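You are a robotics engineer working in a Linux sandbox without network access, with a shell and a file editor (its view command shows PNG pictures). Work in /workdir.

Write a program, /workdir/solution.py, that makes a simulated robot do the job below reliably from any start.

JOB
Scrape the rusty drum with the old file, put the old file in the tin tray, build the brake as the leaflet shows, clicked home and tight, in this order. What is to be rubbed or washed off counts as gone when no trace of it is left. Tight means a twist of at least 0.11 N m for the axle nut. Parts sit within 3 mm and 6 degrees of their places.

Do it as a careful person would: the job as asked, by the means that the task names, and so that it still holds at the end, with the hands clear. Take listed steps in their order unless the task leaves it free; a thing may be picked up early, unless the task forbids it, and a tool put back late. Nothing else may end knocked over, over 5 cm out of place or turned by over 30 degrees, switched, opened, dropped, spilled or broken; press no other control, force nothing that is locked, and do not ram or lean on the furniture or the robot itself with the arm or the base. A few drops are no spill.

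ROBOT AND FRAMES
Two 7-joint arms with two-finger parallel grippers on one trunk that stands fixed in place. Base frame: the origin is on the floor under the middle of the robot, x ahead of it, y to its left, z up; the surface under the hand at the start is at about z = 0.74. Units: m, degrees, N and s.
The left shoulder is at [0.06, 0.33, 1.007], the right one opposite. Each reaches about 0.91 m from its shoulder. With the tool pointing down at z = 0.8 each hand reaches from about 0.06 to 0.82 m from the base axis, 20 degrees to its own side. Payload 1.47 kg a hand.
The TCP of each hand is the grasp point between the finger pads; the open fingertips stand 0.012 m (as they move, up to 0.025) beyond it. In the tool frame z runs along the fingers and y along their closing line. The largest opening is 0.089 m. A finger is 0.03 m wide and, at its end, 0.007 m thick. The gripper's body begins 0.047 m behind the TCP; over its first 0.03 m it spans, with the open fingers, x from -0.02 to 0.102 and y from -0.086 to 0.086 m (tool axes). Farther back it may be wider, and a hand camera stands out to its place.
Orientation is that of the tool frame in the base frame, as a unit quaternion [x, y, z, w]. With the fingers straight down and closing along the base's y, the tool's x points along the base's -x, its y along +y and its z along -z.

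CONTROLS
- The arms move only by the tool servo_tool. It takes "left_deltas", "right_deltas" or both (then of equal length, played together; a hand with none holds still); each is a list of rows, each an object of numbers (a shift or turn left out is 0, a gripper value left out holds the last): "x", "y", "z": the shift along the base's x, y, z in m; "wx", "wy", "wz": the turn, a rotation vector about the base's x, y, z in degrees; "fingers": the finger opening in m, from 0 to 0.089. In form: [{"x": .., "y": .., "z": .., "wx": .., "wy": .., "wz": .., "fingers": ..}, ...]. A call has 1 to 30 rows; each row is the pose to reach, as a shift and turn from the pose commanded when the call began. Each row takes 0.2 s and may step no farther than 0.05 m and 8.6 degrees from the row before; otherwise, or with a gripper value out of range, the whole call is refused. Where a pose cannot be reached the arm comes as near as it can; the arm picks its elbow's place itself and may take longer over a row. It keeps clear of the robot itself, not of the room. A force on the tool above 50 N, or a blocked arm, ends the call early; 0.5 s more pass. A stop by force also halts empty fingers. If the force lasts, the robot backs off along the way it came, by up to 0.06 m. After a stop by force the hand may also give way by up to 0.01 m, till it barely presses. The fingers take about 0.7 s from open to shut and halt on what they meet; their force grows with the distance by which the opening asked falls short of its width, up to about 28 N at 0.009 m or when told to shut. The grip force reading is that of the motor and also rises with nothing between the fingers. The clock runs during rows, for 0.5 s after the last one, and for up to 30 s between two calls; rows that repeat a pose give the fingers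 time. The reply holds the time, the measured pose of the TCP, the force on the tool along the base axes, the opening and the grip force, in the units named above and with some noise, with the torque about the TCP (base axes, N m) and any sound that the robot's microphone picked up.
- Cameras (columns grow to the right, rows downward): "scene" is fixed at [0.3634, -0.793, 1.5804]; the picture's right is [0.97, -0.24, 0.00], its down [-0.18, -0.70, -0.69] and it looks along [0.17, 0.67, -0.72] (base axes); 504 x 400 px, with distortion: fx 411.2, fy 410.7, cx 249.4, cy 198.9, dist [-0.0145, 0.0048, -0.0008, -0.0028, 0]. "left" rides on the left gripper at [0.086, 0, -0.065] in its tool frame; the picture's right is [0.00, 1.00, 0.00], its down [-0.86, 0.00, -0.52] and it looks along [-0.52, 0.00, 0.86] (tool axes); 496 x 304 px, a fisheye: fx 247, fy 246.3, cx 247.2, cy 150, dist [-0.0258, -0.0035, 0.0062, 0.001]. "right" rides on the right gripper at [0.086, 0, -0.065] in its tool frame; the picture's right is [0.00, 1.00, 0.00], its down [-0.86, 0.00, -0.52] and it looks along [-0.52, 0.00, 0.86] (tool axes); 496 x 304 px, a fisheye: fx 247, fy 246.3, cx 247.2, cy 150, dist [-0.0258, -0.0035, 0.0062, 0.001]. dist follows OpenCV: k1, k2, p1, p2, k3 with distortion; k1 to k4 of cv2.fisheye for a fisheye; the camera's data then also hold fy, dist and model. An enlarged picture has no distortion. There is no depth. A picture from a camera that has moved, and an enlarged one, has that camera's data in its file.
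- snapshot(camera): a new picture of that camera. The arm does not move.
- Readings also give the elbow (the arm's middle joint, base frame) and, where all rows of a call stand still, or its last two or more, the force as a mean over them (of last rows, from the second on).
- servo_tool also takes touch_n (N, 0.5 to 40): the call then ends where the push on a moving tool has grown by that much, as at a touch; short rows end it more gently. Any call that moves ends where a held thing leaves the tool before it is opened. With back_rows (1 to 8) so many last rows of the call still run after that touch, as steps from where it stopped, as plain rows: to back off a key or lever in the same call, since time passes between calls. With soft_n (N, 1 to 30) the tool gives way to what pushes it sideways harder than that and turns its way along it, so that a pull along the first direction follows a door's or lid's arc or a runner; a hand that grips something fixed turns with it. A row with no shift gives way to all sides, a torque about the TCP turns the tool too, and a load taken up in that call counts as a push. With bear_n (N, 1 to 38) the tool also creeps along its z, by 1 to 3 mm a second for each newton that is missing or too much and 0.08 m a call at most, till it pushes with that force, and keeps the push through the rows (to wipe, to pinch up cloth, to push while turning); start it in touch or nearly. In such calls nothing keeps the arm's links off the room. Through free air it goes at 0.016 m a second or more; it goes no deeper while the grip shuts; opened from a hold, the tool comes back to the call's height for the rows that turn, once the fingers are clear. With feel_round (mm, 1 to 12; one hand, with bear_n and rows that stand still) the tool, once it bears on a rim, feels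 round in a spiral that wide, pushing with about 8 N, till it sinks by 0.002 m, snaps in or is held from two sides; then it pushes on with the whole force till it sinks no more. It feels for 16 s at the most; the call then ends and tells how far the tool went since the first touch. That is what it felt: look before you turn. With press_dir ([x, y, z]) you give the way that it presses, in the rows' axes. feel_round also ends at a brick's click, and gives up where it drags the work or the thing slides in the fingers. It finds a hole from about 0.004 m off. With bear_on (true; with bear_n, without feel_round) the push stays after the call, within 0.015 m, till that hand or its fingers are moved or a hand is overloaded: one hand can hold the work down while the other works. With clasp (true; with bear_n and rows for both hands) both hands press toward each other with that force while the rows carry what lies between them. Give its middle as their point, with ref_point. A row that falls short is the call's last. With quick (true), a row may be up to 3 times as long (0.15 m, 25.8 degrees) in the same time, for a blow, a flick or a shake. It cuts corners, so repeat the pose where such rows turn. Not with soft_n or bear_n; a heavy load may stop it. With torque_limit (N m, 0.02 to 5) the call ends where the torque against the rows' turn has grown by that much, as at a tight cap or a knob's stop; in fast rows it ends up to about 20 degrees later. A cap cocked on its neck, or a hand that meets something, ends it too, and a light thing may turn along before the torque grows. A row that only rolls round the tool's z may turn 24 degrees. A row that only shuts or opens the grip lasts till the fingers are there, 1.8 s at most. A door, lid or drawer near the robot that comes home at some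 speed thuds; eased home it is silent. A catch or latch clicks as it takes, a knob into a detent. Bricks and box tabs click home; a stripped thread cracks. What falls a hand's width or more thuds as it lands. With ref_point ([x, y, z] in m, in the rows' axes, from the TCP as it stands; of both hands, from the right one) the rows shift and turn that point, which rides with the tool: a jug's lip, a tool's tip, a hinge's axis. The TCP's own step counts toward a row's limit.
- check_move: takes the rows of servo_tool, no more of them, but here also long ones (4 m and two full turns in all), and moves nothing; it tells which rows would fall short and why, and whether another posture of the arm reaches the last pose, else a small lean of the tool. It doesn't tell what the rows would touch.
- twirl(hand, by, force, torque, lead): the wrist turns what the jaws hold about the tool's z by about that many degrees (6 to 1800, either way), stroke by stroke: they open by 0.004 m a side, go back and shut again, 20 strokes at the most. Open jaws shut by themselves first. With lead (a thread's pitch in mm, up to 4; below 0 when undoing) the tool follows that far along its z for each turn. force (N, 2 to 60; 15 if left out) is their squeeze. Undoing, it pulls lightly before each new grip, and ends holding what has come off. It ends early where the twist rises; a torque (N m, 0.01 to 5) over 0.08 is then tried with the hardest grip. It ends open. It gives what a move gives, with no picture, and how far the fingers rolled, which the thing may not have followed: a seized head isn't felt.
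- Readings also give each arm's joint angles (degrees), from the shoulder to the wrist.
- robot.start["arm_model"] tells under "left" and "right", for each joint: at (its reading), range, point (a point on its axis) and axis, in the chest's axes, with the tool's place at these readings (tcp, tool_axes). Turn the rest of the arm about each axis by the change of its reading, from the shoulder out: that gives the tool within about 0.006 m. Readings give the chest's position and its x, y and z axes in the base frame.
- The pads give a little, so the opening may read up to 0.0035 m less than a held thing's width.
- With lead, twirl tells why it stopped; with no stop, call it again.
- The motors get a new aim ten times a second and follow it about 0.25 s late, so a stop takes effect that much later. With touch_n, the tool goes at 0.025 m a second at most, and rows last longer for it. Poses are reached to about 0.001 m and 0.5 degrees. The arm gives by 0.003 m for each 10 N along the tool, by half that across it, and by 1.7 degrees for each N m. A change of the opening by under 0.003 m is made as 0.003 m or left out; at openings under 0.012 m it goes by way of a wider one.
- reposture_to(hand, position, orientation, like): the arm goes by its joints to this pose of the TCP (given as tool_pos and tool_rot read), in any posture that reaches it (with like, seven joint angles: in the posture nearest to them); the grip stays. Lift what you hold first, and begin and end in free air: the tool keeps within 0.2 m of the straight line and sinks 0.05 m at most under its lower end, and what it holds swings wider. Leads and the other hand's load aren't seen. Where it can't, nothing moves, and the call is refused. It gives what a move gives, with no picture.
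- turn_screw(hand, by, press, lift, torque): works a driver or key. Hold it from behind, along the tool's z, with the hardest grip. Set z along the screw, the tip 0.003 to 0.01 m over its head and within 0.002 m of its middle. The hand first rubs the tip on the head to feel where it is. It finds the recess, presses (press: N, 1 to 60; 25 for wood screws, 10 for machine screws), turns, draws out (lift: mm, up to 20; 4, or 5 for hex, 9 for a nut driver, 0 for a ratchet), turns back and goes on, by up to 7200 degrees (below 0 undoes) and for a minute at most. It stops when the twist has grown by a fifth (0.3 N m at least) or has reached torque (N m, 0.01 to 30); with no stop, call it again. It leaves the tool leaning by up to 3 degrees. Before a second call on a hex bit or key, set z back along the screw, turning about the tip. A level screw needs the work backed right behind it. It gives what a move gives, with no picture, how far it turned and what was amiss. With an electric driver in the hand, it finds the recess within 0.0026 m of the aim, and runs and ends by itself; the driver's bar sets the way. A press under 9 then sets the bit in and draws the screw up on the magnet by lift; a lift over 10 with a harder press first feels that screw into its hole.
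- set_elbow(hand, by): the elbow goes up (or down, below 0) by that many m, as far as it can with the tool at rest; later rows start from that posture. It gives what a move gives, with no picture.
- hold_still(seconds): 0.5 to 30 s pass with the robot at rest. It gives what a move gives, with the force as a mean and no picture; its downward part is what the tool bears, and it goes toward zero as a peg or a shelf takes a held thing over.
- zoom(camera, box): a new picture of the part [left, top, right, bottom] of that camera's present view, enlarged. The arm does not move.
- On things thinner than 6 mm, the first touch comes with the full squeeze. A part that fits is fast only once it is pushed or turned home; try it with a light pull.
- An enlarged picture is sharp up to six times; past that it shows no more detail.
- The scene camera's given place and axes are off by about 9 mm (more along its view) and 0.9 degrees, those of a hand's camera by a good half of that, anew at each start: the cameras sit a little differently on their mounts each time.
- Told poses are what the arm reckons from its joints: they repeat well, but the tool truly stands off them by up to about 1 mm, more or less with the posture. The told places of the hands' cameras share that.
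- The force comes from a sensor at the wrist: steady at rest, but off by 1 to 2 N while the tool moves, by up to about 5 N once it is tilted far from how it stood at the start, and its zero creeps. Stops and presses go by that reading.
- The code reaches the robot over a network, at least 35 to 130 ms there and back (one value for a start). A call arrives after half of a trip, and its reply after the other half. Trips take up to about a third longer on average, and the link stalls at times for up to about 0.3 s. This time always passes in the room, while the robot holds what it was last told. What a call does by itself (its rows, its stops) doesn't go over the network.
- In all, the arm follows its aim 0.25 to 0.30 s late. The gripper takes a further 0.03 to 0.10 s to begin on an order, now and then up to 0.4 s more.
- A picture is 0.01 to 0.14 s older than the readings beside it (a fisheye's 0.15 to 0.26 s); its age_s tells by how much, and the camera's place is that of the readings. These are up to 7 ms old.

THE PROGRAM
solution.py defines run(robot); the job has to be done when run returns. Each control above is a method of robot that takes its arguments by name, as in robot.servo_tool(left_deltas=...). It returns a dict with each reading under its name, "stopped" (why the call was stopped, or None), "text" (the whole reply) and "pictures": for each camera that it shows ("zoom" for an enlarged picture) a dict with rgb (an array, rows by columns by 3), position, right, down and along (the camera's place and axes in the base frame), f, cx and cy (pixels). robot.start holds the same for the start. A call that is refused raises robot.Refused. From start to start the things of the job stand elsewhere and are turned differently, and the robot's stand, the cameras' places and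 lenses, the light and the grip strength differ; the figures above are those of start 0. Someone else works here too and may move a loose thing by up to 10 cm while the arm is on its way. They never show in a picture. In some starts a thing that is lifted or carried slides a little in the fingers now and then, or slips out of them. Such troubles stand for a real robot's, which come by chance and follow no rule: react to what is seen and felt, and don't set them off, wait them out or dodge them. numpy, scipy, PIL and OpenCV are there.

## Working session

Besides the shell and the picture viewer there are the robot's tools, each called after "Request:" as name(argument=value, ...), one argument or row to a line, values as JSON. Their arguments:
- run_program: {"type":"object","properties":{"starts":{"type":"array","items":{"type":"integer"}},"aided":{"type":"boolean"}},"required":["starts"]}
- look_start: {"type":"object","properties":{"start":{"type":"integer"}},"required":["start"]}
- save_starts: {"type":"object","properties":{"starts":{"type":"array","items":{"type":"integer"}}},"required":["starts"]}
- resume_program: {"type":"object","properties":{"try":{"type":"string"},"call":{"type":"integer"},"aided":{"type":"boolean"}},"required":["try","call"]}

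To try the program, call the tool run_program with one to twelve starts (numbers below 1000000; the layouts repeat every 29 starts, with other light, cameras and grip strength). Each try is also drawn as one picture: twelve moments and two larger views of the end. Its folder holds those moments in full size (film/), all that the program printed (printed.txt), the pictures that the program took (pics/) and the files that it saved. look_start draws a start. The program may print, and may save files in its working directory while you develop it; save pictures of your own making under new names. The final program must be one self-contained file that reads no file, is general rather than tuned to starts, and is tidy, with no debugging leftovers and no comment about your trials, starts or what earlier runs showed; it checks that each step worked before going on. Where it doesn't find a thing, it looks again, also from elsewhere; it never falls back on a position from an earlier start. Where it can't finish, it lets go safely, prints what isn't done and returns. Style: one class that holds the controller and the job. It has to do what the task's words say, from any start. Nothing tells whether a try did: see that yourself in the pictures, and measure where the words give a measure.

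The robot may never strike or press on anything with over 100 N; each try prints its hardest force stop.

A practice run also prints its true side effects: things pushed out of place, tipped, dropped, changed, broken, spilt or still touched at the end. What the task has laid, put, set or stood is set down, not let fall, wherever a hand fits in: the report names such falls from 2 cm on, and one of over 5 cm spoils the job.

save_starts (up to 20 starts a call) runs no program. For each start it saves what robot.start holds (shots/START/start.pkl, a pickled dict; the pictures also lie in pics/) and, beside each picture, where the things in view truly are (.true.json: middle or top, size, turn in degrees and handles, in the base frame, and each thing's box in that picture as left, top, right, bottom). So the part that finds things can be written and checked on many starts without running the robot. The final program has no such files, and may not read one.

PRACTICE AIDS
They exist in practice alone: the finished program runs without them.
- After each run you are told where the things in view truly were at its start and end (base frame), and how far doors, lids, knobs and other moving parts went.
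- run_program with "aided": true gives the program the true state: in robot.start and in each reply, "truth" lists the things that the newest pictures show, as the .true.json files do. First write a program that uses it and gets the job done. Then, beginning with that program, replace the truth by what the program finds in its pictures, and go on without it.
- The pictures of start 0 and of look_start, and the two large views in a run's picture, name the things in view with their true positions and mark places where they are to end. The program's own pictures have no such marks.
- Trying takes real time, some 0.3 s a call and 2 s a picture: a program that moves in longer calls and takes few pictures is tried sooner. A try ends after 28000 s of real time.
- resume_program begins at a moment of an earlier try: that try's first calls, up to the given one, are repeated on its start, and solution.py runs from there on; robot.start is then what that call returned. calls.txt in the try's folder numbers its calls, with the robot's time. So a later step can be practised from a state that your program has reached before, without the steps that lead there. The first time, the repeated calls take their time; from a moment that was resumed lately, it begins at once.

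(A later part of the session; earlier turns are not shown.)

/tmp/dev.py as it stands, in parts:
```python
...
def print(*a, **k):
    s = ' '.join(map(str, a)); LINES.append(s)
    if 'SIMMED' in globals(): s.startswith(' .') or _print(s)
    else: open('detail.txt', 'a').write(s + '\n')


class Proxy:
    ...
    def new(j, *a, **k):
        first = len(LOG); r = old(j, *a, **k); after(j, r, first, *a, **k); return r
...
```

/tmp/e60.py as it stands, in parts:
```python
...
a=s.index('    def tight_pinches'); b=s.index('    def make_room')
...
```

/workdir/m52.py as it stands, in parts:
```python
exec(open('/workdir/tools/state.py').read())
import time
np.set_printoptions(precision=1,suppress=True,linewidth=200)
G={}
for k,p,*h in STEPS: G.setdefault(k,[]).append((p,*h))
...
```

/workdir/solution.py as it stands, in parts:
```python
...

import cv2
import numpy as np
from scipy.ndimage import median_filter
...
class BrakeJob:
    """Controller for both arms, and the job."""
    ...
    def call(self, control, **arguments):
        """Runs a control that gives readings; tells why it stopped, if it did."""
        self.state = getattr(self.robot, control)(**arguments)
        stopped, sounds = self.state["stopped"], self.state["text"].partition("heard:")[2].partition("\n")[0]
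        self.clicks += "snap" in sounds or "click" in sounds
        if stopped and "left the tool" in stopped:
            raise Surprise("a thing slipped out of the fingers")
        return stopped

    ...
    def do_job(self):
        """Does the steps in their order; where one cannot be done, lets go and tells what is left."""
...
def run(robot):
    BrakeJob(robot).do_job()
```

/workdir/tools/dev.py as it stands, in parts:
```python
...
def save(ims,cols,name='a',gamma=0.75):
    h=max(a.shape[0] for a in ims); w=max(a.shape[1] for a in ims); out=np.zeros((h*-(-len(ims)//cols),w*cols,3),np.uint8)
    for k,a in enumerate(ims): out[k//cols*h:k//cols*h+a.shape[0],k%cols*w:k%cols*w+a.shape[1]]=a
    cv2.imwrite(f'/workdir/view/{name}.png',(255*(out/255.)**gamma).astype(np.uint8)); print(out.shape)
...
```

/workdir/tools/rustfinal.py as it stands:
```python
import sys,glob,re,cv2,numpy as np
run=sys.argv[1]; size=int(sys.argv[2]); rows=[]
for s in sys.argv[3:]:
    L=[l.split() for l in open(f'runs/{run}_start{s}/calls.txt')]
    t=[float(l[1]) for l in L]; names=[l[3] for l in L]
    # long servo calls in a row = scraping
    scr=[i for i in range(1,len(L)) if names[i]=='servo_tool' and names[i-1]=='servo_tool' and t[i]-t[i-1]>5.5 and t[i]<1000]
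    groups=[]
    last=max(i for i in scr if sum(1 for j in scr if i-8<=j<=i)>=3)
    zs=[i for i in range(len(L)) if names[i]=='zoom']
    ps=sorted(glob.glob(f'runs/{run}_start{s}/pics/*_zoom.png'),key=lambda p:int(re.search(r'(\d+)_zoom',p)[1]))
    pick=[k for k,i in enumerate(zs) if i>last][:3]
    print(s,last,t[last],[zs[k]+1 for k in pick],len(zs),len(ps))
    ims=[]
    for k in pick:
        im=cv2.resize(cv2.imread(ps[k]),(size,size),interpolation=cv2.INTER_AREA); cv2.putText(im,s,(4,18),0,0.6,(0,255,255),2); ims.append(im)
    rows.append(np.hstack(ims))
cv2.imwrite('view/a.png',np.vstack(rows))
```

Request:
run_program(
  starts=[161],
  aided=true,
)

```text
start 161: the program ran to its end; ended at 21 s after 1 calls; force stops 0; side effects: none; picture: runs/060_start161/film.png
truly, at the start (base frame, m): old file middle [0.374, 0.066, 0.752], turned -107.0 degrees; rusty drum middle [0.674, -0.374, 0.776], turned 30.0 degrees; tray top [0.426, -0.358, 0.744], turned -84.0 degrees; new brake shoe middle [0.525, 0.082, 0.755], turned 96.0 degrees; wheel bearing middle [0.9, 0.324, 0.746], turned -166.0 degrees; new brake shoe middle [0.738, 0.053, 0.755], turned -178.0 degrees; wheel bearing middle [0.685, 0.223, 0.758], turned -114.0 degrees; bearing spacer middle [0.632, 0.411, 0.76], turned -56.0 degrees; wheel cylinder middle [0.522, 0.182, 0.763], turned -69.0 degrees; return spring middle [0.483, 0.32, 0.757], turned -92.0 degrees; return spring middle [0.411, 0.228, 0.759], turned 175.0 degrees; spring retainer middle [0.376, 0.265, 0.744], turned -105.0 degrees; axle nut middle [0.447, -0.101, 0.746], turned 29.0 degrees; grease cap middle [0.652, 0.09, 0.758], turned 174.0 degrees
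truly, at the end (base frame, m): old file middle [0.374, 0.066, 0.752], turned -107.0 degrees; rusty drum middle [0.674, -0.374, 0.776], turned 30.0 degrees; tray top [0.426, -0.358, 0.744], turned -84.0 degrees; new brake shoe middle [0.525, 0.082, 0.755], turned 96.0 degrees; wheel bearing middle [0.9, 0.324, 0.746], turned -166.0 degrees; new brake shoe middle [0.738, 0.053, 0.755], turned -178.0 degrees; wheel bearing middle [0.685, 0.223, 0.758], turned -114.0 degrees; bearing spacer middle [0.632, 0.411, 0.76], turned -56.0 degrees; wheel cylinder middle [0.522, 0.182, 0.763], turned -69.0 degrees; return spring middle [0.483, 0.32, 0.757], turned -92.0 degrees; return spring middle [0.411, 0.228, 0.759], turned 175.0 degrees; spring retainer middle [0.376, 0.265, 0.744], turned -105.0 degrees; axle nut middle [0.447, -0.101, 0.746], turned 29.0 degrees; grease cap middle [0.652, 0.09, 0.758], turned 174.0 degrees
clock 1798792349.3126667
clock 1798792356.8116531
```

```bash
cd /workdir && cp /tmp/solution_060.py solution.py; wc -l solution.py
```

```text
2499 solution.py
```

```bash
cd /workdir && python3 - <<'E'
s=open('/tmp/solution_060.py').read()
old='''        self.state = getattr(self.robot, control)(**arguments)
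'''
assert s.count(old)==1
s=s.replace(old,'''        if 1798796040 < time.time() < 1798796640:
            raise TimeoutError
'''+old)
s=s.replace('import cv2\n','import time\nimport cv2\n',1)
assert 'import time\n' in s
s=s.replace('''    BrakeJob(robot).do_job()
''','''    try:
        BrakeJob(robot).do_job()
    except TimeoutError:
        print("Not done: broken off for lack of time.")
''')
open('solution.py','w').write(s); g={}; exec(compile(s,'s','exec'),g); print('ok',g['time'].time())
E
diff /tmp/solution_060.py solution.py; grep -n "self\.load\b" src/62_scrape.py src/66_drum.py; date -d @1798796040
```

```text
ok 1798792387.8439653
9a10
> import time
969a971,972
>         if 1798796040 < time.time() < 1798796640:
>             raise TimeoutError
2499c2502,2505
<     BrakeJob(robot).do_job()
---
>     try:
>         BrakeJob(robot).do_job()
>     except TimeoutError:
>         print("Not done: broken off for lack of time.")
src/62_scrape.py:10:        if self.load["right"] is not file:
src/62_scrape.py:81:        drum = self.examine_big("drum", 115, 0) if self.load["right"] else self.stand_drum()
src/62_scrape.py:132:            return self.load["right"] is None and (np.abs(ends) < (148, 43, 26)).all()
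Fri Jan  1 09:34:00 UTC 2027
```

Request:
run_program(
  starts=[200,201,202,203,204,205,206,207],
)

```text
start 200: the program ran to its end; ended at 2371 s after 1301 calls; force stops 0; side effects: none; picture: runs/061_start200/film.png
truly, at the start (base frame, m): old file middle [0.458, 0.088, 0.752], turned -85.0 degrees; rusty drum middle [0.591, -0.218, 0.776], turned 132.0 degrees; tray top [0.369, -0.233, 0.744], turned -87.0 degrees; new brake shoe middle [0.395, 0.295, 0.755], turned -104.0 degrees; hold-down spring middle [0.328, 0.536, 0.747], turned 0.0 degrees; wheel bearing middle [0.482, 0.473, 0.758], turned -39.0 degrees; new brake shoe middle [0.703, 0.267, 0.755], turned -81.0 degrees; hold-down spring middle [0.504, 0.326, 0.747], turned 34.0 degrees; wheel bearing middle [0.71, 0.065, 0.746], turned 157.0 degrees; bearing spacer middle [0.47, 0.552, 0.772], turned 71.0 degrees; wheel cylinder middle [0.699, 0.608, 0.751], turned 146.0 degrees; return spring middle [0.619, 0.495, 0.757], turned 138.0 degrees; spring retainer middle [0.6, 0.569, 0.756], turned 59.0 degrees; return spring middle [0.345, 0.487, 0.745], turned -89.0 degrees; spring retainer middle [0.596, 0.413, 0.756], turned 9.0 degrees; axle nut middle [0.591, 0.627, 0.746], turned -18.0 degrees
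truly, at the end (base frame, m): old file middle [0.368, -0.236, 0.756], turned 93.0 degrees; rusty drum middle [0.563, 0.089, 0.839], turned -131.0 degrees; tray top [0.369, -0.233, 0.744], turned -87.0 degrees; new brake shoe middle [0.563, 0.147, 0.815], turned 90.0 degrees; hold-down spring middle [0.562, 0.021, 0.823], turned -70.0 degrees; wheel bearing middle [0.563, 0.089, 0.818], turned -45.0 degrees; new brake shoe middle [0.563, 0.032, 0.815], turned -90.0 degrees; bearing spacer middle [0.563, 0.09, 0.844], turned 8.0 degrees; wheel cylinder middle [0.629, 0.09, 0.814], turned 90.0 degrees; return spring middle [0.603, 0.09, 0.817], turned 90.0 degrees; return spring middle [0.523, 0.09, 0.817], turned 90.0 degrees; axle nut middle [0.563, 0.09, 0.882], turned -23.0 degrees; grease cap middle [0.563, 0.09, 0.884], turned -66.0 degrees; tin tray middle [0.369, -0.233, 0.75], turned -87.0 degrees
Done.

start 201: the program ran to its end; ended at 2587 s after 1474 calls; force stops 0; side effects: none; picture: runs/061_start201/film.png
truly, at the start (base frame, m): old file middle [0.447, -0.061, 0.752], turned -76.0 degrees; rusty drum middle [0.66, -0.339, 0.776], turned 52.0 degrees; tray top [0.404, -0.402, 0.744], turned -97.0 degrees; new brake shoe middle [0.5, 0.161, 0.755], turned -90.0 degrees; wheel bearing middle [0.883, 0.339, 0.746], turned 159.0 degrees; new brake shoe middle [0.765, 0.029, 0.755], turned 31.0 degrees; wheel bearing middle [0.53, 0.295, 0.758], turned 179.0 degrees; bearing spacer middle [0.471, 0.4, 0.772], turned -141.0 degrees; wheel cylinder middle [0.542, 0.383, 0.763], turned -23.0 degrees; return spring middle [0.383, 0.365, 0.745], turned 123.0 degrees; return spring middle [0.608, 0.295, 0.757], turned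 95.0 degrees; axle nut middle [0.433, 0.264, 0.758], turned 115.0 degrees; grease cap middle [0.635, 0.474, 0.758], turned 48.0 degrees
truly, at the end (base frame, m): old file middle [0.406, -0.398, 0.756], turned -97.0 degrees; rusty drum middle [0.613, -0.061, 0.839], turned -46.0 degrees; tray top [0.404, -0.402, 0.744], turned -97.0 degrees; new brake shoe middle [0.613, -0.002, 0.815], turned 90.0 degrees; wheel bearing middle [0.613, -0.06, 0.87], turned 132.0 degrees; new brake shoe middle [0.613, -0.118, 0.815], turned -90.0 degrees; wheel bearing middle [0.613, -0.06, 0.818], turned 32.0 degrees; bearing spacer middle [0.613, -0.06, 0.844], turned -173.0 degrees; wheel cylinder middle [0.679, -0.06, 0.814], turned 90.0 degrees; return spring middle [0.573, -0.06, 0.817], turned 89.0 degrees; return spring middle [0.653, -0.06, 0.817], turned 90.0 degrees; axle nut middle [0.613, -0.06, 0.882], turned 90.0 degrees; grease cap middle [0.613, -0.06, 0.882], turned 24.0 degrees; tin tray middle [0.404, -0.402, 0.75], turned -97.0 degrees
Looking again: a thing slipped out of the fingers
Looking again: a thing slipped out of the fingers
Done.

start 202: the program ran to its end; ended at 2956 s after 1593 calls; force stops 0; side effects: none; picture: runs/061_start202/film.png
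truly, at the start (base frame, m): old file middle [0.464, -0.023, 0.752], turned -117.0 degrees; rusty drum middle [0.676, -0.287, 0.776], turned -5.0 degrees; tray top [0.43, -0.349, 0.744], turned -88.0 degrees; new brake shoe middle [0.502, 0.146, 0.755], turned 90.0 degrees; hold-down spring middle [0.578, 0.491, 0.747], turned 179.0 degrees; wheel bearing middle [0.457, 0.456, 0.758], turned -160.0 degrees; new brake shoe middle [0.694, 0.159, 0.755], turned 86.0 degrees; hold-down spring middle [0.614, 0.339, 0.759], turned 74.0 degrees; wheel bearing middle [0.56, 0.227, 0.746], turned 146.0 degrees; bearing spacer middle [0.381, 0.272, 0.752], turned 90.0 degrees; wheel cylinder middle [0.794, 0.481, 0.751], turned 52.0 degrees; return spring middle [0.369, 0.155, 0.745], turned -94.0 degrees; spring retainer middle [0.862, 0.469, 0.744], turned -167.0 degrees; return spring middle [0.677, 0.241, 0.745], turned -16.0 degrees; spring retainer middle [0.727, 0.312, 0.756], turned 138.0 degrees; axle nut middle [0.79, -0.017, 0.746], turned 157.0 degrees
truly, at the end (base frame, m): old file middle [0.426, -0.349, 0.756], turned -88.0 degrees; rusty drum middle [0.613, -0.011, 0.839], turned 35.0 degrees; tray top [0.43, -0.349, 0.744], turned -88.0 degrees; new brake shoe middle [0.614, 0.046, 0.815], turned 90.0 degrees; wheel bearing middle [0.613, -0.01, 0.872], turned 106.0 degrees; new brake shoe middle [0.614, -0.068, 0.815], turned -90.0 degrees; wheel bearing middle [0.613, -0.01, 0.818], turned 4.0 degrees; bearing spacer middle [0.613, -0.01, 0.844], turned 5.0 degrees; wheel cylinder middle [0.679, -0.01, 0.814], turned 90.0 degrees; return spring middle [0.653, -0.01, 0.817], turned -90.0 degrees; return spring middle [0.573, -0.01, 0.817], turned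 -90.0 degrees; axle nut middle [0.613, -0.01, 0.884], turned 150.0 degrees; grease cap middle [0.671, 0.415, 0.77], turned -118.0 degrees; leaflet middle [0.955, 0.021, 0.873], turned -99.0 degrees; tin tray middle [0.43, -0.349, 0.75], turned -88.0 degrees
Looking again: the spring does not go in
Looking again: the spring is not where it was
Looking again: the drum is not where it was
Looking again: the nut is not where it was
Not done: broken off for lack of time.

start 203: the program ran to its end; ended at 2539 s after 1367 calls; force stops 0; side effects: none; picture: runs/061_start203/film.png
truly, at the start (base frame, m): old file middle [0.381, 0.027, 0.752], turned 93.0 degrees; rusty drum middle [0.646, -0.298, 0.776], turned -160.0 degrees; tray top [0.452, -0.317, 0.744], turned -91.0 degrees; new brake shoe middle [0.519, 0.121, 0.755], turned 91.0 degrees; hold-down spring middle [0.382, 0.384, 0.747], turned 152.0 degrees; wheel bearing middle [0.719, 0.141, 0.746], turned -75.0 degrees; new brake shoe middle [0.864, 0.411, 0.755], turned -9.0 degrees; wheel bearing middle [0.748, 0.273, 0.758], turned 2.0 degrees; bearing spacer middle [0.554, 0.305, 0.772], turned 59.0 degrees; wheel cylinder middle [0.383, 0.226, 0.751], turned -105.0 degrees; return spring middle [0.625, 0.371, 0.757], turned 177.0 degrees; spring retainer middle [0.818, 0.184, 0.744], turned 71.0 degrees; return spring middle [0.607, 0.473, 0.751], turned 124.0 degrees; axle nut middle [0.701, 0.071, 0.746], turned 26.0 degrees; grease cap middle [0.541, 0.197, 0.764], turned 92.0 degrees
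truly, at the end (base frame, m): old file middle [0.454, -0.323, 0.756], turned 89.0 degrees; rusty drum middle [0.613, -0.06, 0.839], turned 140.0 degrees; tray top [0.452, -0.317, 0.744], turned -91.0 degrees; new brake shoe middle [0.614, -0.003, 0.815], turned 90.0 degrees; hold-down spring middle [0.613, 0.007, 0.823], turned 54.0 degrees; wheel bearing middle [0.613, -0.06, 0.87], turned -77.0 degrees; new brake shoe middle [0.613, -0.118, 0.815], turned -90.0 degrees; wheel bearing middle [0.613, -0.06, 0.818], turned 111.0 degrees; bearing spacer middle [0.613, -0.06, 0.844], turned 35.0 degrees; wheel cylinder middle [0.679, -0.06, 0.814], turned 90.0 degrees; return spring middle [0.653, -0.06, 0.817], turned -90.0 degrees; return spring middle [0.573, -0.06, 0.817], turned 90.0 degrees; axle nut middle [0.613, -0.06, 0.882], turned -90.0 degrees; grease cap middle [0.613, -0.06, 0.882], turned 151.0 degrees; tin tray middle [0.452, -0.317, 0.75], turned -91.0 degrees
Looking again: the file is not where it was
Looking again: a thing slipped out of the fingers
Done.

start 204: the program ran to its end; ended at 2723 s after 1511 calls; force stops 0; side effects: none; picture: runs/061_start204/film.png
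truly, at the start (base frame, m): old file middle [0.397, 0.049, 0.752], turned -84.0 degrees; rusty drum middle [0.701, -0.163, 0.776], turned 14.0 degrees; tray top [0.458, -0.284, 0.744], turned -110.0 degrees; new brake shoe middle [0.519, 0.182, 0.755], turned 82.0 degrees; hold-down spring middle [0.41, 0.524, 0.747], turned 24.0 degrees; wheel bearing middle [0.837, 0.437, 0.746], turned 131.0 degrees; new brake shoe middle [0.753, 0.195, 0.755], turned 2.0 degrees; hold-down spring middle [0.621, 0.302, 0.747], turned 163.0 degrees; wheel bearing middle [0.573, 0.438, 0.758], turned -156.0 degrees; bearing spacer middle [0.724, 0.412, 0.772], turned 139.0 degrees; wheel cylinder middle [0.687, 0.3, 0.753], turned 21.0 degrees; return spring middle [0.546, 0.382, 0.757], turned 180.0 degrees; spring retainer middle [0.459, 0.39, 0.756], turned 99.0 degrees; return spring middle [0.37, 0.352, 0.745], turned -32.0 degrees; spring retainer middle [0.359, 0.453, 0.744], turned 177.0 degrees; axle nut middle [0.813, 0.32, 0.746], turned -47.0 degrees
truly, at the end (base frame, m): old file middle [0.456, -0.288, 0.756], turned 70.0 degrees; rusty drum middle [0.613, 0.04, 0.839], turned -54.0 degrees; tray top [0.458, -0.284, 0.744], turned -110.0 degrees; new brake shoe middle [0.612, 0.098, 0.815], turned 90.0 degrees; hold-down spring middle [0.613, -0.03, 0.823], turned -56.0 degrees; wheel bearing middle [0.613, 0.04, 0.87], turned 74.0 degrees; new brake shoe middle [0.614, -0.017, 0.815], turned -88.0 degrees; wheel bearing middle [0.613, 0.04, 0.818], turned 27.0 degrees; bearing spacer middle [0.613, 0.04, 0.844], turned -84.0 degrees; wheel cylinder middle [0.679, 0.04, 0.814], turned 90.0 degrees; return spring middle [0.573, 0.04, 0.817], turned -89.0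 degrees; spring retainer middle [0.613, 0.109, 0.835], turned -7.0 degrees; return spring middle [0.653, 0.04, 0.817], turned 90.0 degrees; spring retainer middle [0.613, -0.029, 0.835], turned 127.0 degrees; axle nut middle [0.613, 0.04, 0.882], turned -27.0 degrees; grease cap middle [0.613, 0.04, 0.882], turned -152.0 degrees
Looking again: a thing slipped out of the fingers
Looking again: a thing slipped out of the fingers
Looking again: a thing slipped out of the fingers
Done.

start 205: the program ran to its end; ended at 2767 s after 1451 calls; force stops 0; side effects: none; picture: runs/061_start205/film.png
truly, at the start (base frame, m): old file middle [0.319, -0.046, 0.752], turned 90.0 degrees; rusty drum middle [0.642, -0.411, 0.776], turned 126.0 degrees; tray top [0.414, -0.415, 0.744], turned -79.0 degrees; new brake shoe middle [0.341, 0.178, 0.755], turned -158.0 degrees; hold-down spring middle [0.614, 0.489, 0.747], turned -63.0 degrees; wheel bearing middle [0.836, 0.368, 0.746], turned -113.0 degrees; new brake shoe middle [0.615, 0.116, 0.755], turned -134.0 degrees; wheel bearing middle [0.468, 0.238, 0.758], turned -169.0 degrees; bearing spacer middle [0.477, 0.346, 0.772], turned -134.0 degrees; wheel cylinder middle [0.656, 0.352, 0.763], turned 2.0 degrees; return spring middle [0.463, 0.102, 0.745], turned -136.0 degrees; spring retainer middle [0.408, 0.446, 0.744], turned 113.0 degrees; return spring middle [0.34, 0.397, 0.745], turned -118.0 degrees; axle nut middle [0.585, 0.319, 0.758], turned -44.0 degrees; grease cap middle [0.503, 0.462, 0.758], turned -14.0 degrees; tin tray middle [0.414, -0.415, 0.75], turned -79.0 degrees
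truly, at the end (base frame, m): old file middle [0.412, -0.404, 0.756], turned -79.0 degrees; rusty drum middle [0.563, -0.06, 0.839], turned -138.0 degrees; tray top [0.414, -0.415, 0.744], turned -79.0 degrees; new brake shoe middle [0.564, -0.003, 0.815], turned 90.0 degrees; new brake shoe middle [0.563, -0.118, 0.815], turned -90.0 degrees; wheel bearing middle [0.563, -0.06, 0.818], turned 54.0 degrees; bearing spacer middle [0.563, -0.06, 0.844], turned 179.0 degrees; wheel cylinder middle [0.629, -0.06, 0.814], turned 90.0 degrees; return spring middle [0.603, -0.06, 0.817], turned 90.0 degrees; spring retainer middle [0.563, 0.009, 0.835], turned -7.0 degrees; return spring middle [0.523, -0.06, 0.817], turned -90.0 degrees; axle nut middle [0.563, -0.06, 0.882], turned -90.0 degrees; grease cap middle [0.563, -0.06, 0.882], turned -129.0 degrees; tin tray middle [0.414, -0.415, 0.75], turned -79.0 degrees
Done.

start 206: the program ran to its end; ended at 2283 s after 1255 calls; force stops 0; side effects: none; picture: runs/061_start206/film.png
truly, at the start (base frame, m): old file middle [0.419, -0.082, 0.752], turned -91.0 degrees; rusty drum middle [0.641, -0.351, 0.776], turned -70.0 degrees; tray top [0.396, -0.396, 0.744], turned -86.0 degrees; new brake shoe middle [0.53, 0.115, 0.755], turned 101.0 degrees; wheel bearing middle [0.545, 0.471, 0.746], turned 101.0 degrees; new brake shoe middle [0.711, 0.093, 0.755], turned 90.0 degrees; wheel bearing middle [0.762, 0.014, 0.746], turned -173.0 degrees; bearing spacer middle [0.65, 0.309, 0.772], turned -116.0 degrees; wheel cylinder middle [0.549, 0.281, 0.763], turned -135.0 degrees; return spring middle [0.381, 0.233, 0.745], turned 48.0 degrees; spring retainer middle [0.629, 0.474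, 0.744], turned 156.0 degrees; return spring middle [0.688, 0.378, 0.757], turned -3.0 degrees; spring retainer middle [0.605, 0.227, 0.756], turned -26.0 degrees; axle nut middle [0.507, 0.207, 0.746], turned 14.0 degrees; grease cap middle [0.684, 0.243, 0.77], turned -84.0 degrees
truly, at the end (base frame, m): old file middle [0.396, -0.39, 0.756], turned -86.0 degrees; rusty drum middle [0.613, -0.06, 0.839], turned 45.0 degrees; tray top [0.396, -0.396, 0.744], turned -86.0 degrees; new brake shoe middle [0.614, -0.003, 0.815], turned 90.0 degrees; wheel bearing middle [0.613, -0.06, 0.818], turned -74.0 degrees; new brake shoe middle [0.614, -0.118, 0.815], turned -91.0 degrees; wheel bearing middle [0.613, -0.06, 0.87], turned -146.0 degrees; bearing spacer middle [0.613, -0.06, 0.844], turned -146.0 degrees; wheel cylinder middle [0.679, -0.06, 0.814], turned 90.0 degrees; return spring middle [0.573, -0.06, 0.817], turned 90.0 degrees; spring retainer middle [0.613, 0.009, 0.835], turned 110.0 degrees; return spring middle [0.653, -0.06, 0.817], turned 90.0 degrees; spring retainer middle [0.613, -0.129, 0.835], turned -86.0 degrees; axle nut middle [0.613, -0.06, 0.882], turned -90.0 degrees; grease cap middle [0.613, -0.06, 0.882], turned -109.0 degrees; tin tray middle [0.396, -0.396, 0.75], turned -86.0 degrees
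Done.

start 207: the program ran to its end; ended at 2535 s after 1417 calls; force stops 0; side effects: none; picture: runs/061_start207/film.png
truly, at the start (base frame, m): old file middle [0.299, -0.056, 0.752], turned -86.0 degrees; rusty drum middle [0.566, -0.349, 0.776], turned -39.0 degrees; tray top [0.338, -0.362, 0.744], turned -97.0 degrees; new brake shoe middle [0.449, 0.078, 0.755], turned 111.0 degrees; hold-down spring middle [0.248, 0.203, 0.747], turned 60.0 degrees; wheel bearing middle [0.588, 0.478, 0.746], turned 87.0 degrees; new brake shoe middle [0.627, 0.101, 0.755], turned -84.0 degrees; wheel bearing middle [0.503, 0.503, 0.746], turned 147.0 degrees; bearing spacer middle [0.713, 0.353, 0.76], turned 148.0 degrees; wheel cylinder middle [0.696, 0.241, 0.751], turned -87.0 degrees; return spring middle [0.458, 0.334, 0.757], turned 172.0 degrees; spring retainer middle [0.36, 0.279, 0.756], turned -34.0 degrees; return spring middle [0.277, 0.366, 0.751], turned -18.0 degrees; spring retainer middle [0.335, 0.507, 0.744], turned -49.0 degrees; axle nut middle [0.307, 0.129, 0.746], turned -93.0 degrees; grease cap middle [0.582, 0.245, 0.77], turned 72.0 degrees
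truly, at the end (base frame, m): old file middle [0.338, -0.365, 0.756], turned 83.0 degrees; rusty drum middle [0.513, -0.061, 0.839], turned 45.0 degrees; tray top [0.338, -0.362, 0.744], turned -97.0 degrees; new brake shoe middle [0.514, -0.002, 0.815], turned 90.0 degrees; wheel bearing middle [0.513, -0.06, 0.87], turned 28.0 degrees; new brake shoe middle [0.513, -0.117, 0.815], turned -89.0 degrees; wheel bearing middle [0.513, -0.061, 0.818], turned 164.0 degrees; bearing spacer middle [0.513, -0.06, 0.844], turned 101.0 degrees; wheel cylinder middle [0.579, -0.06, 0.814], turned -90.0 degrees; return spring middle [0.553, -0.06, 0.817], turned -90.0 degrees; spring retainer middle [0.513, 0.009, 0.835], turned -61.0 degrees; return spring middle [0.473, -0.06, 0.817], turned -90.0 degrees; spring retainer middle [0.513, -0.129, 0.835], turned -126.0 degrees; axle nut middle [0.513, -0.06, 0.882], turned -90.0 degrees; grease cap middle [0.513, -0.06, 0.882], turned 42.0 degrees; tin tray middle [0.338, -0.362, 0.75], turned -97.0 degrees
Looking again: a thing slipped out of the fingers
Looking again: the spring is not home
Done.
```

```bash
cd /workdir && cp /tmp/solution_060.py solution.py && python3 -m py_compile solution.py && tail -3 solution.py && grep -c "time.time" solution.py; timeout 60 python3 tools/rustfinal.py 061 200 200 201 202 203 204 205 206 207
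```

```text
def run(robot):
    BrakeJob(robot).do_job()
0
200 459 966.0 [469, 472, 475] 194 194
201 436 917.5 [446, 449, 452] 221 221
202 436 947.0 [446, 449, 454] 238 238
203 446 930.2 [456, 459, 462] 198 198
204 392 864.3 [402, 405, 408] 228 228
205 513 995.4 [523, 525, 546] 232 232
206 389 815.9 [399, 402, 405] 171 171
207 367 811.6 [377, 380, 383] 203 203
```

View /workdir/view/a.png

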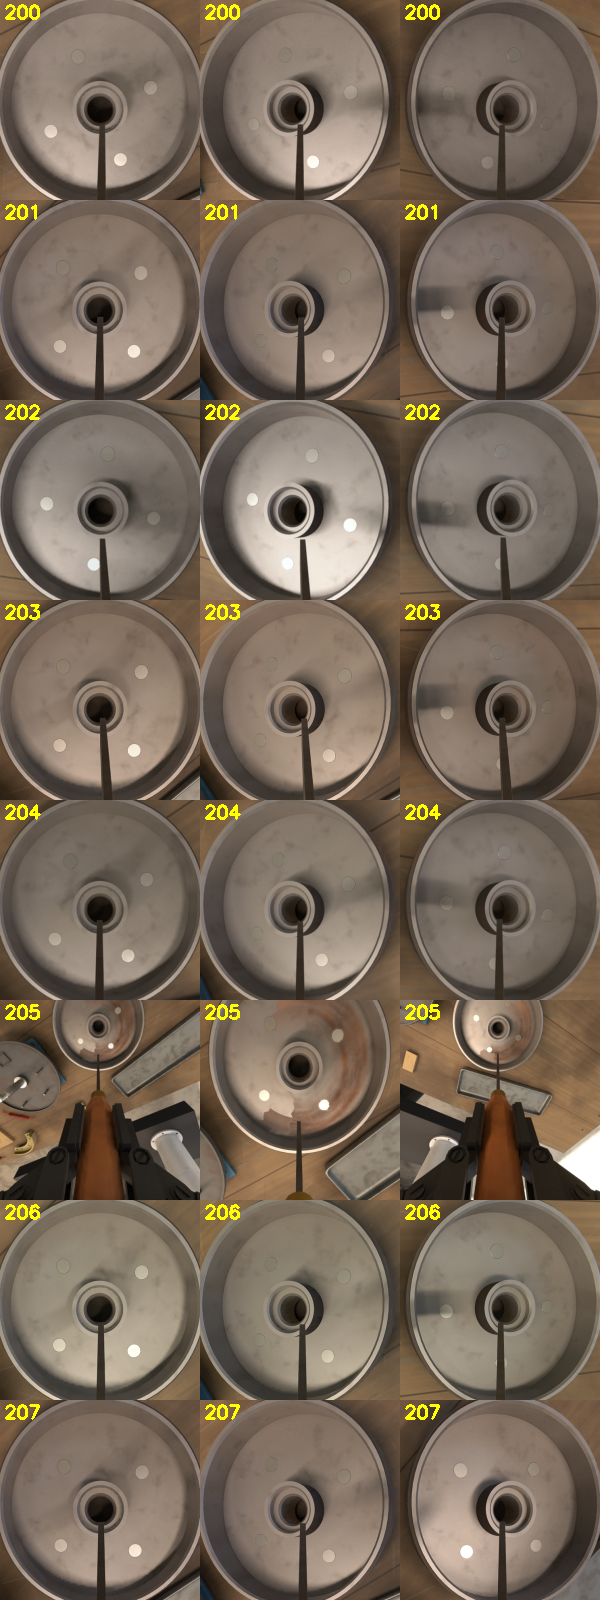

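```bash
cd /workdir && timeout 15 python3 tools/rustfinal.py 058 200 179 166; cp view/a.png view/b.png; timeout 15 python3 - <<'E'
import os
from PIL import Image, ImageDraw
d='runs/061_start205/pics/'
fs=sorted((int(f.split('_')[0]),f) for f in os.listdir(d) if f.endswith('zoom.png'))
fs=[f for n,f in fs if 525<n<720][:20]
o=Image.new('RGB',(1100,1280))
for i,f in enumerate(fs):
    m=Image.open(d+f).convert('RGB').resize((220,220)); ImageDraw.Draw(m).text((3,3),f[:3],fill='yellow'); o.paste(m,(220*(i%5),220*(i//5)))
o.paste(Image.open('view/b.png'),(0,880)); o.save('view/a.png')
E
cmp solution.py /tmp/solution_060.py && echo final
```

```text
179 476 966.0 [486, 488, 509] 226 226
166 464 994.4 [476, 479, 482] 211 211
final
```

View /workdir/view/a.png

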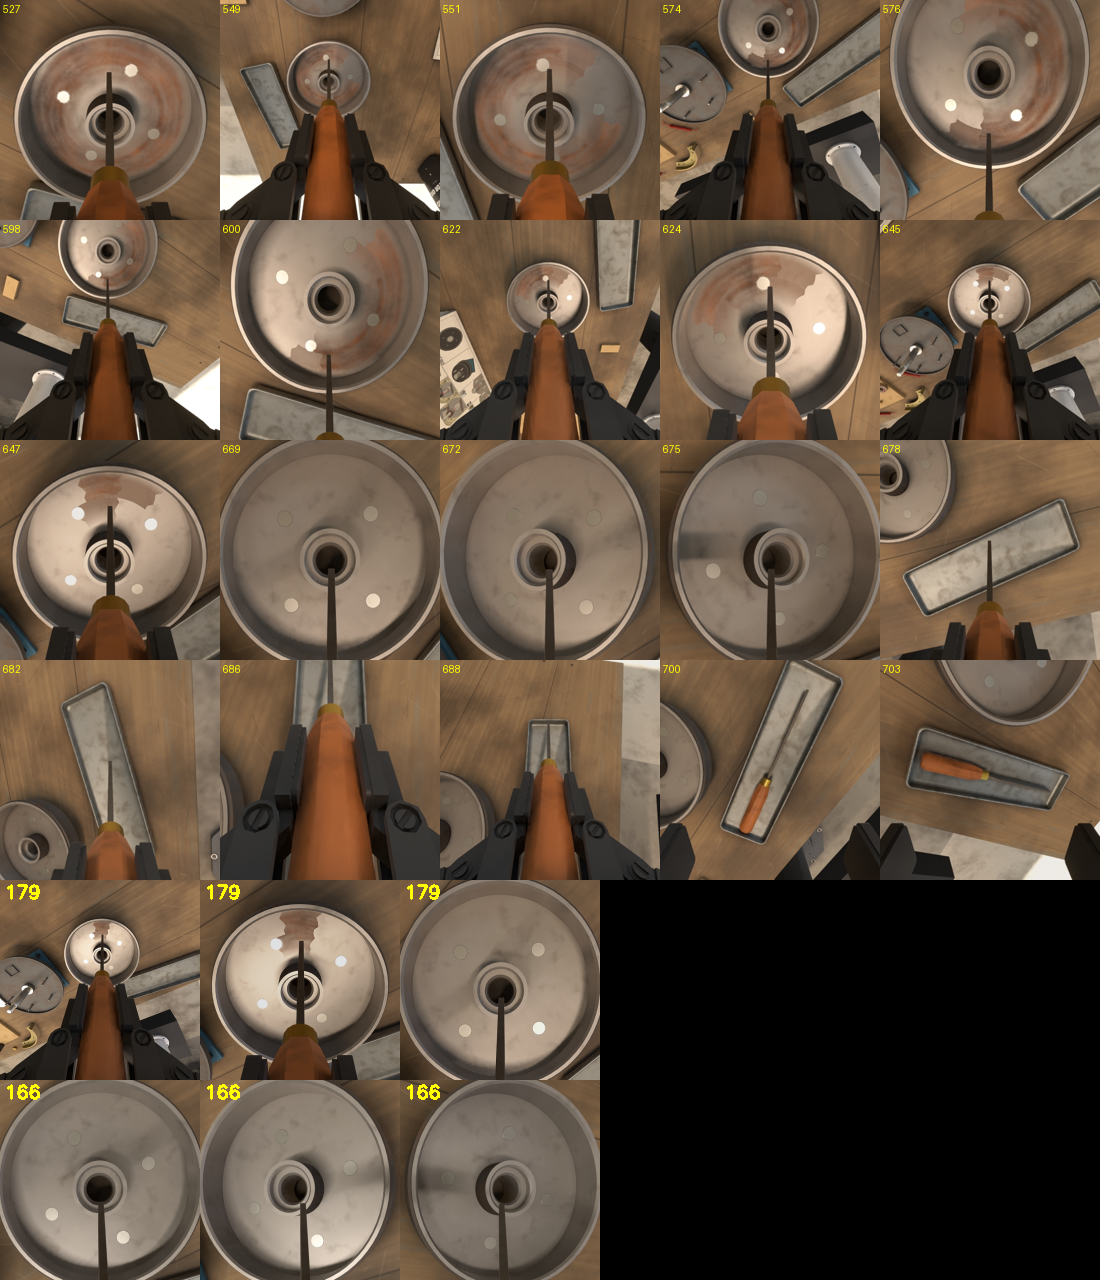

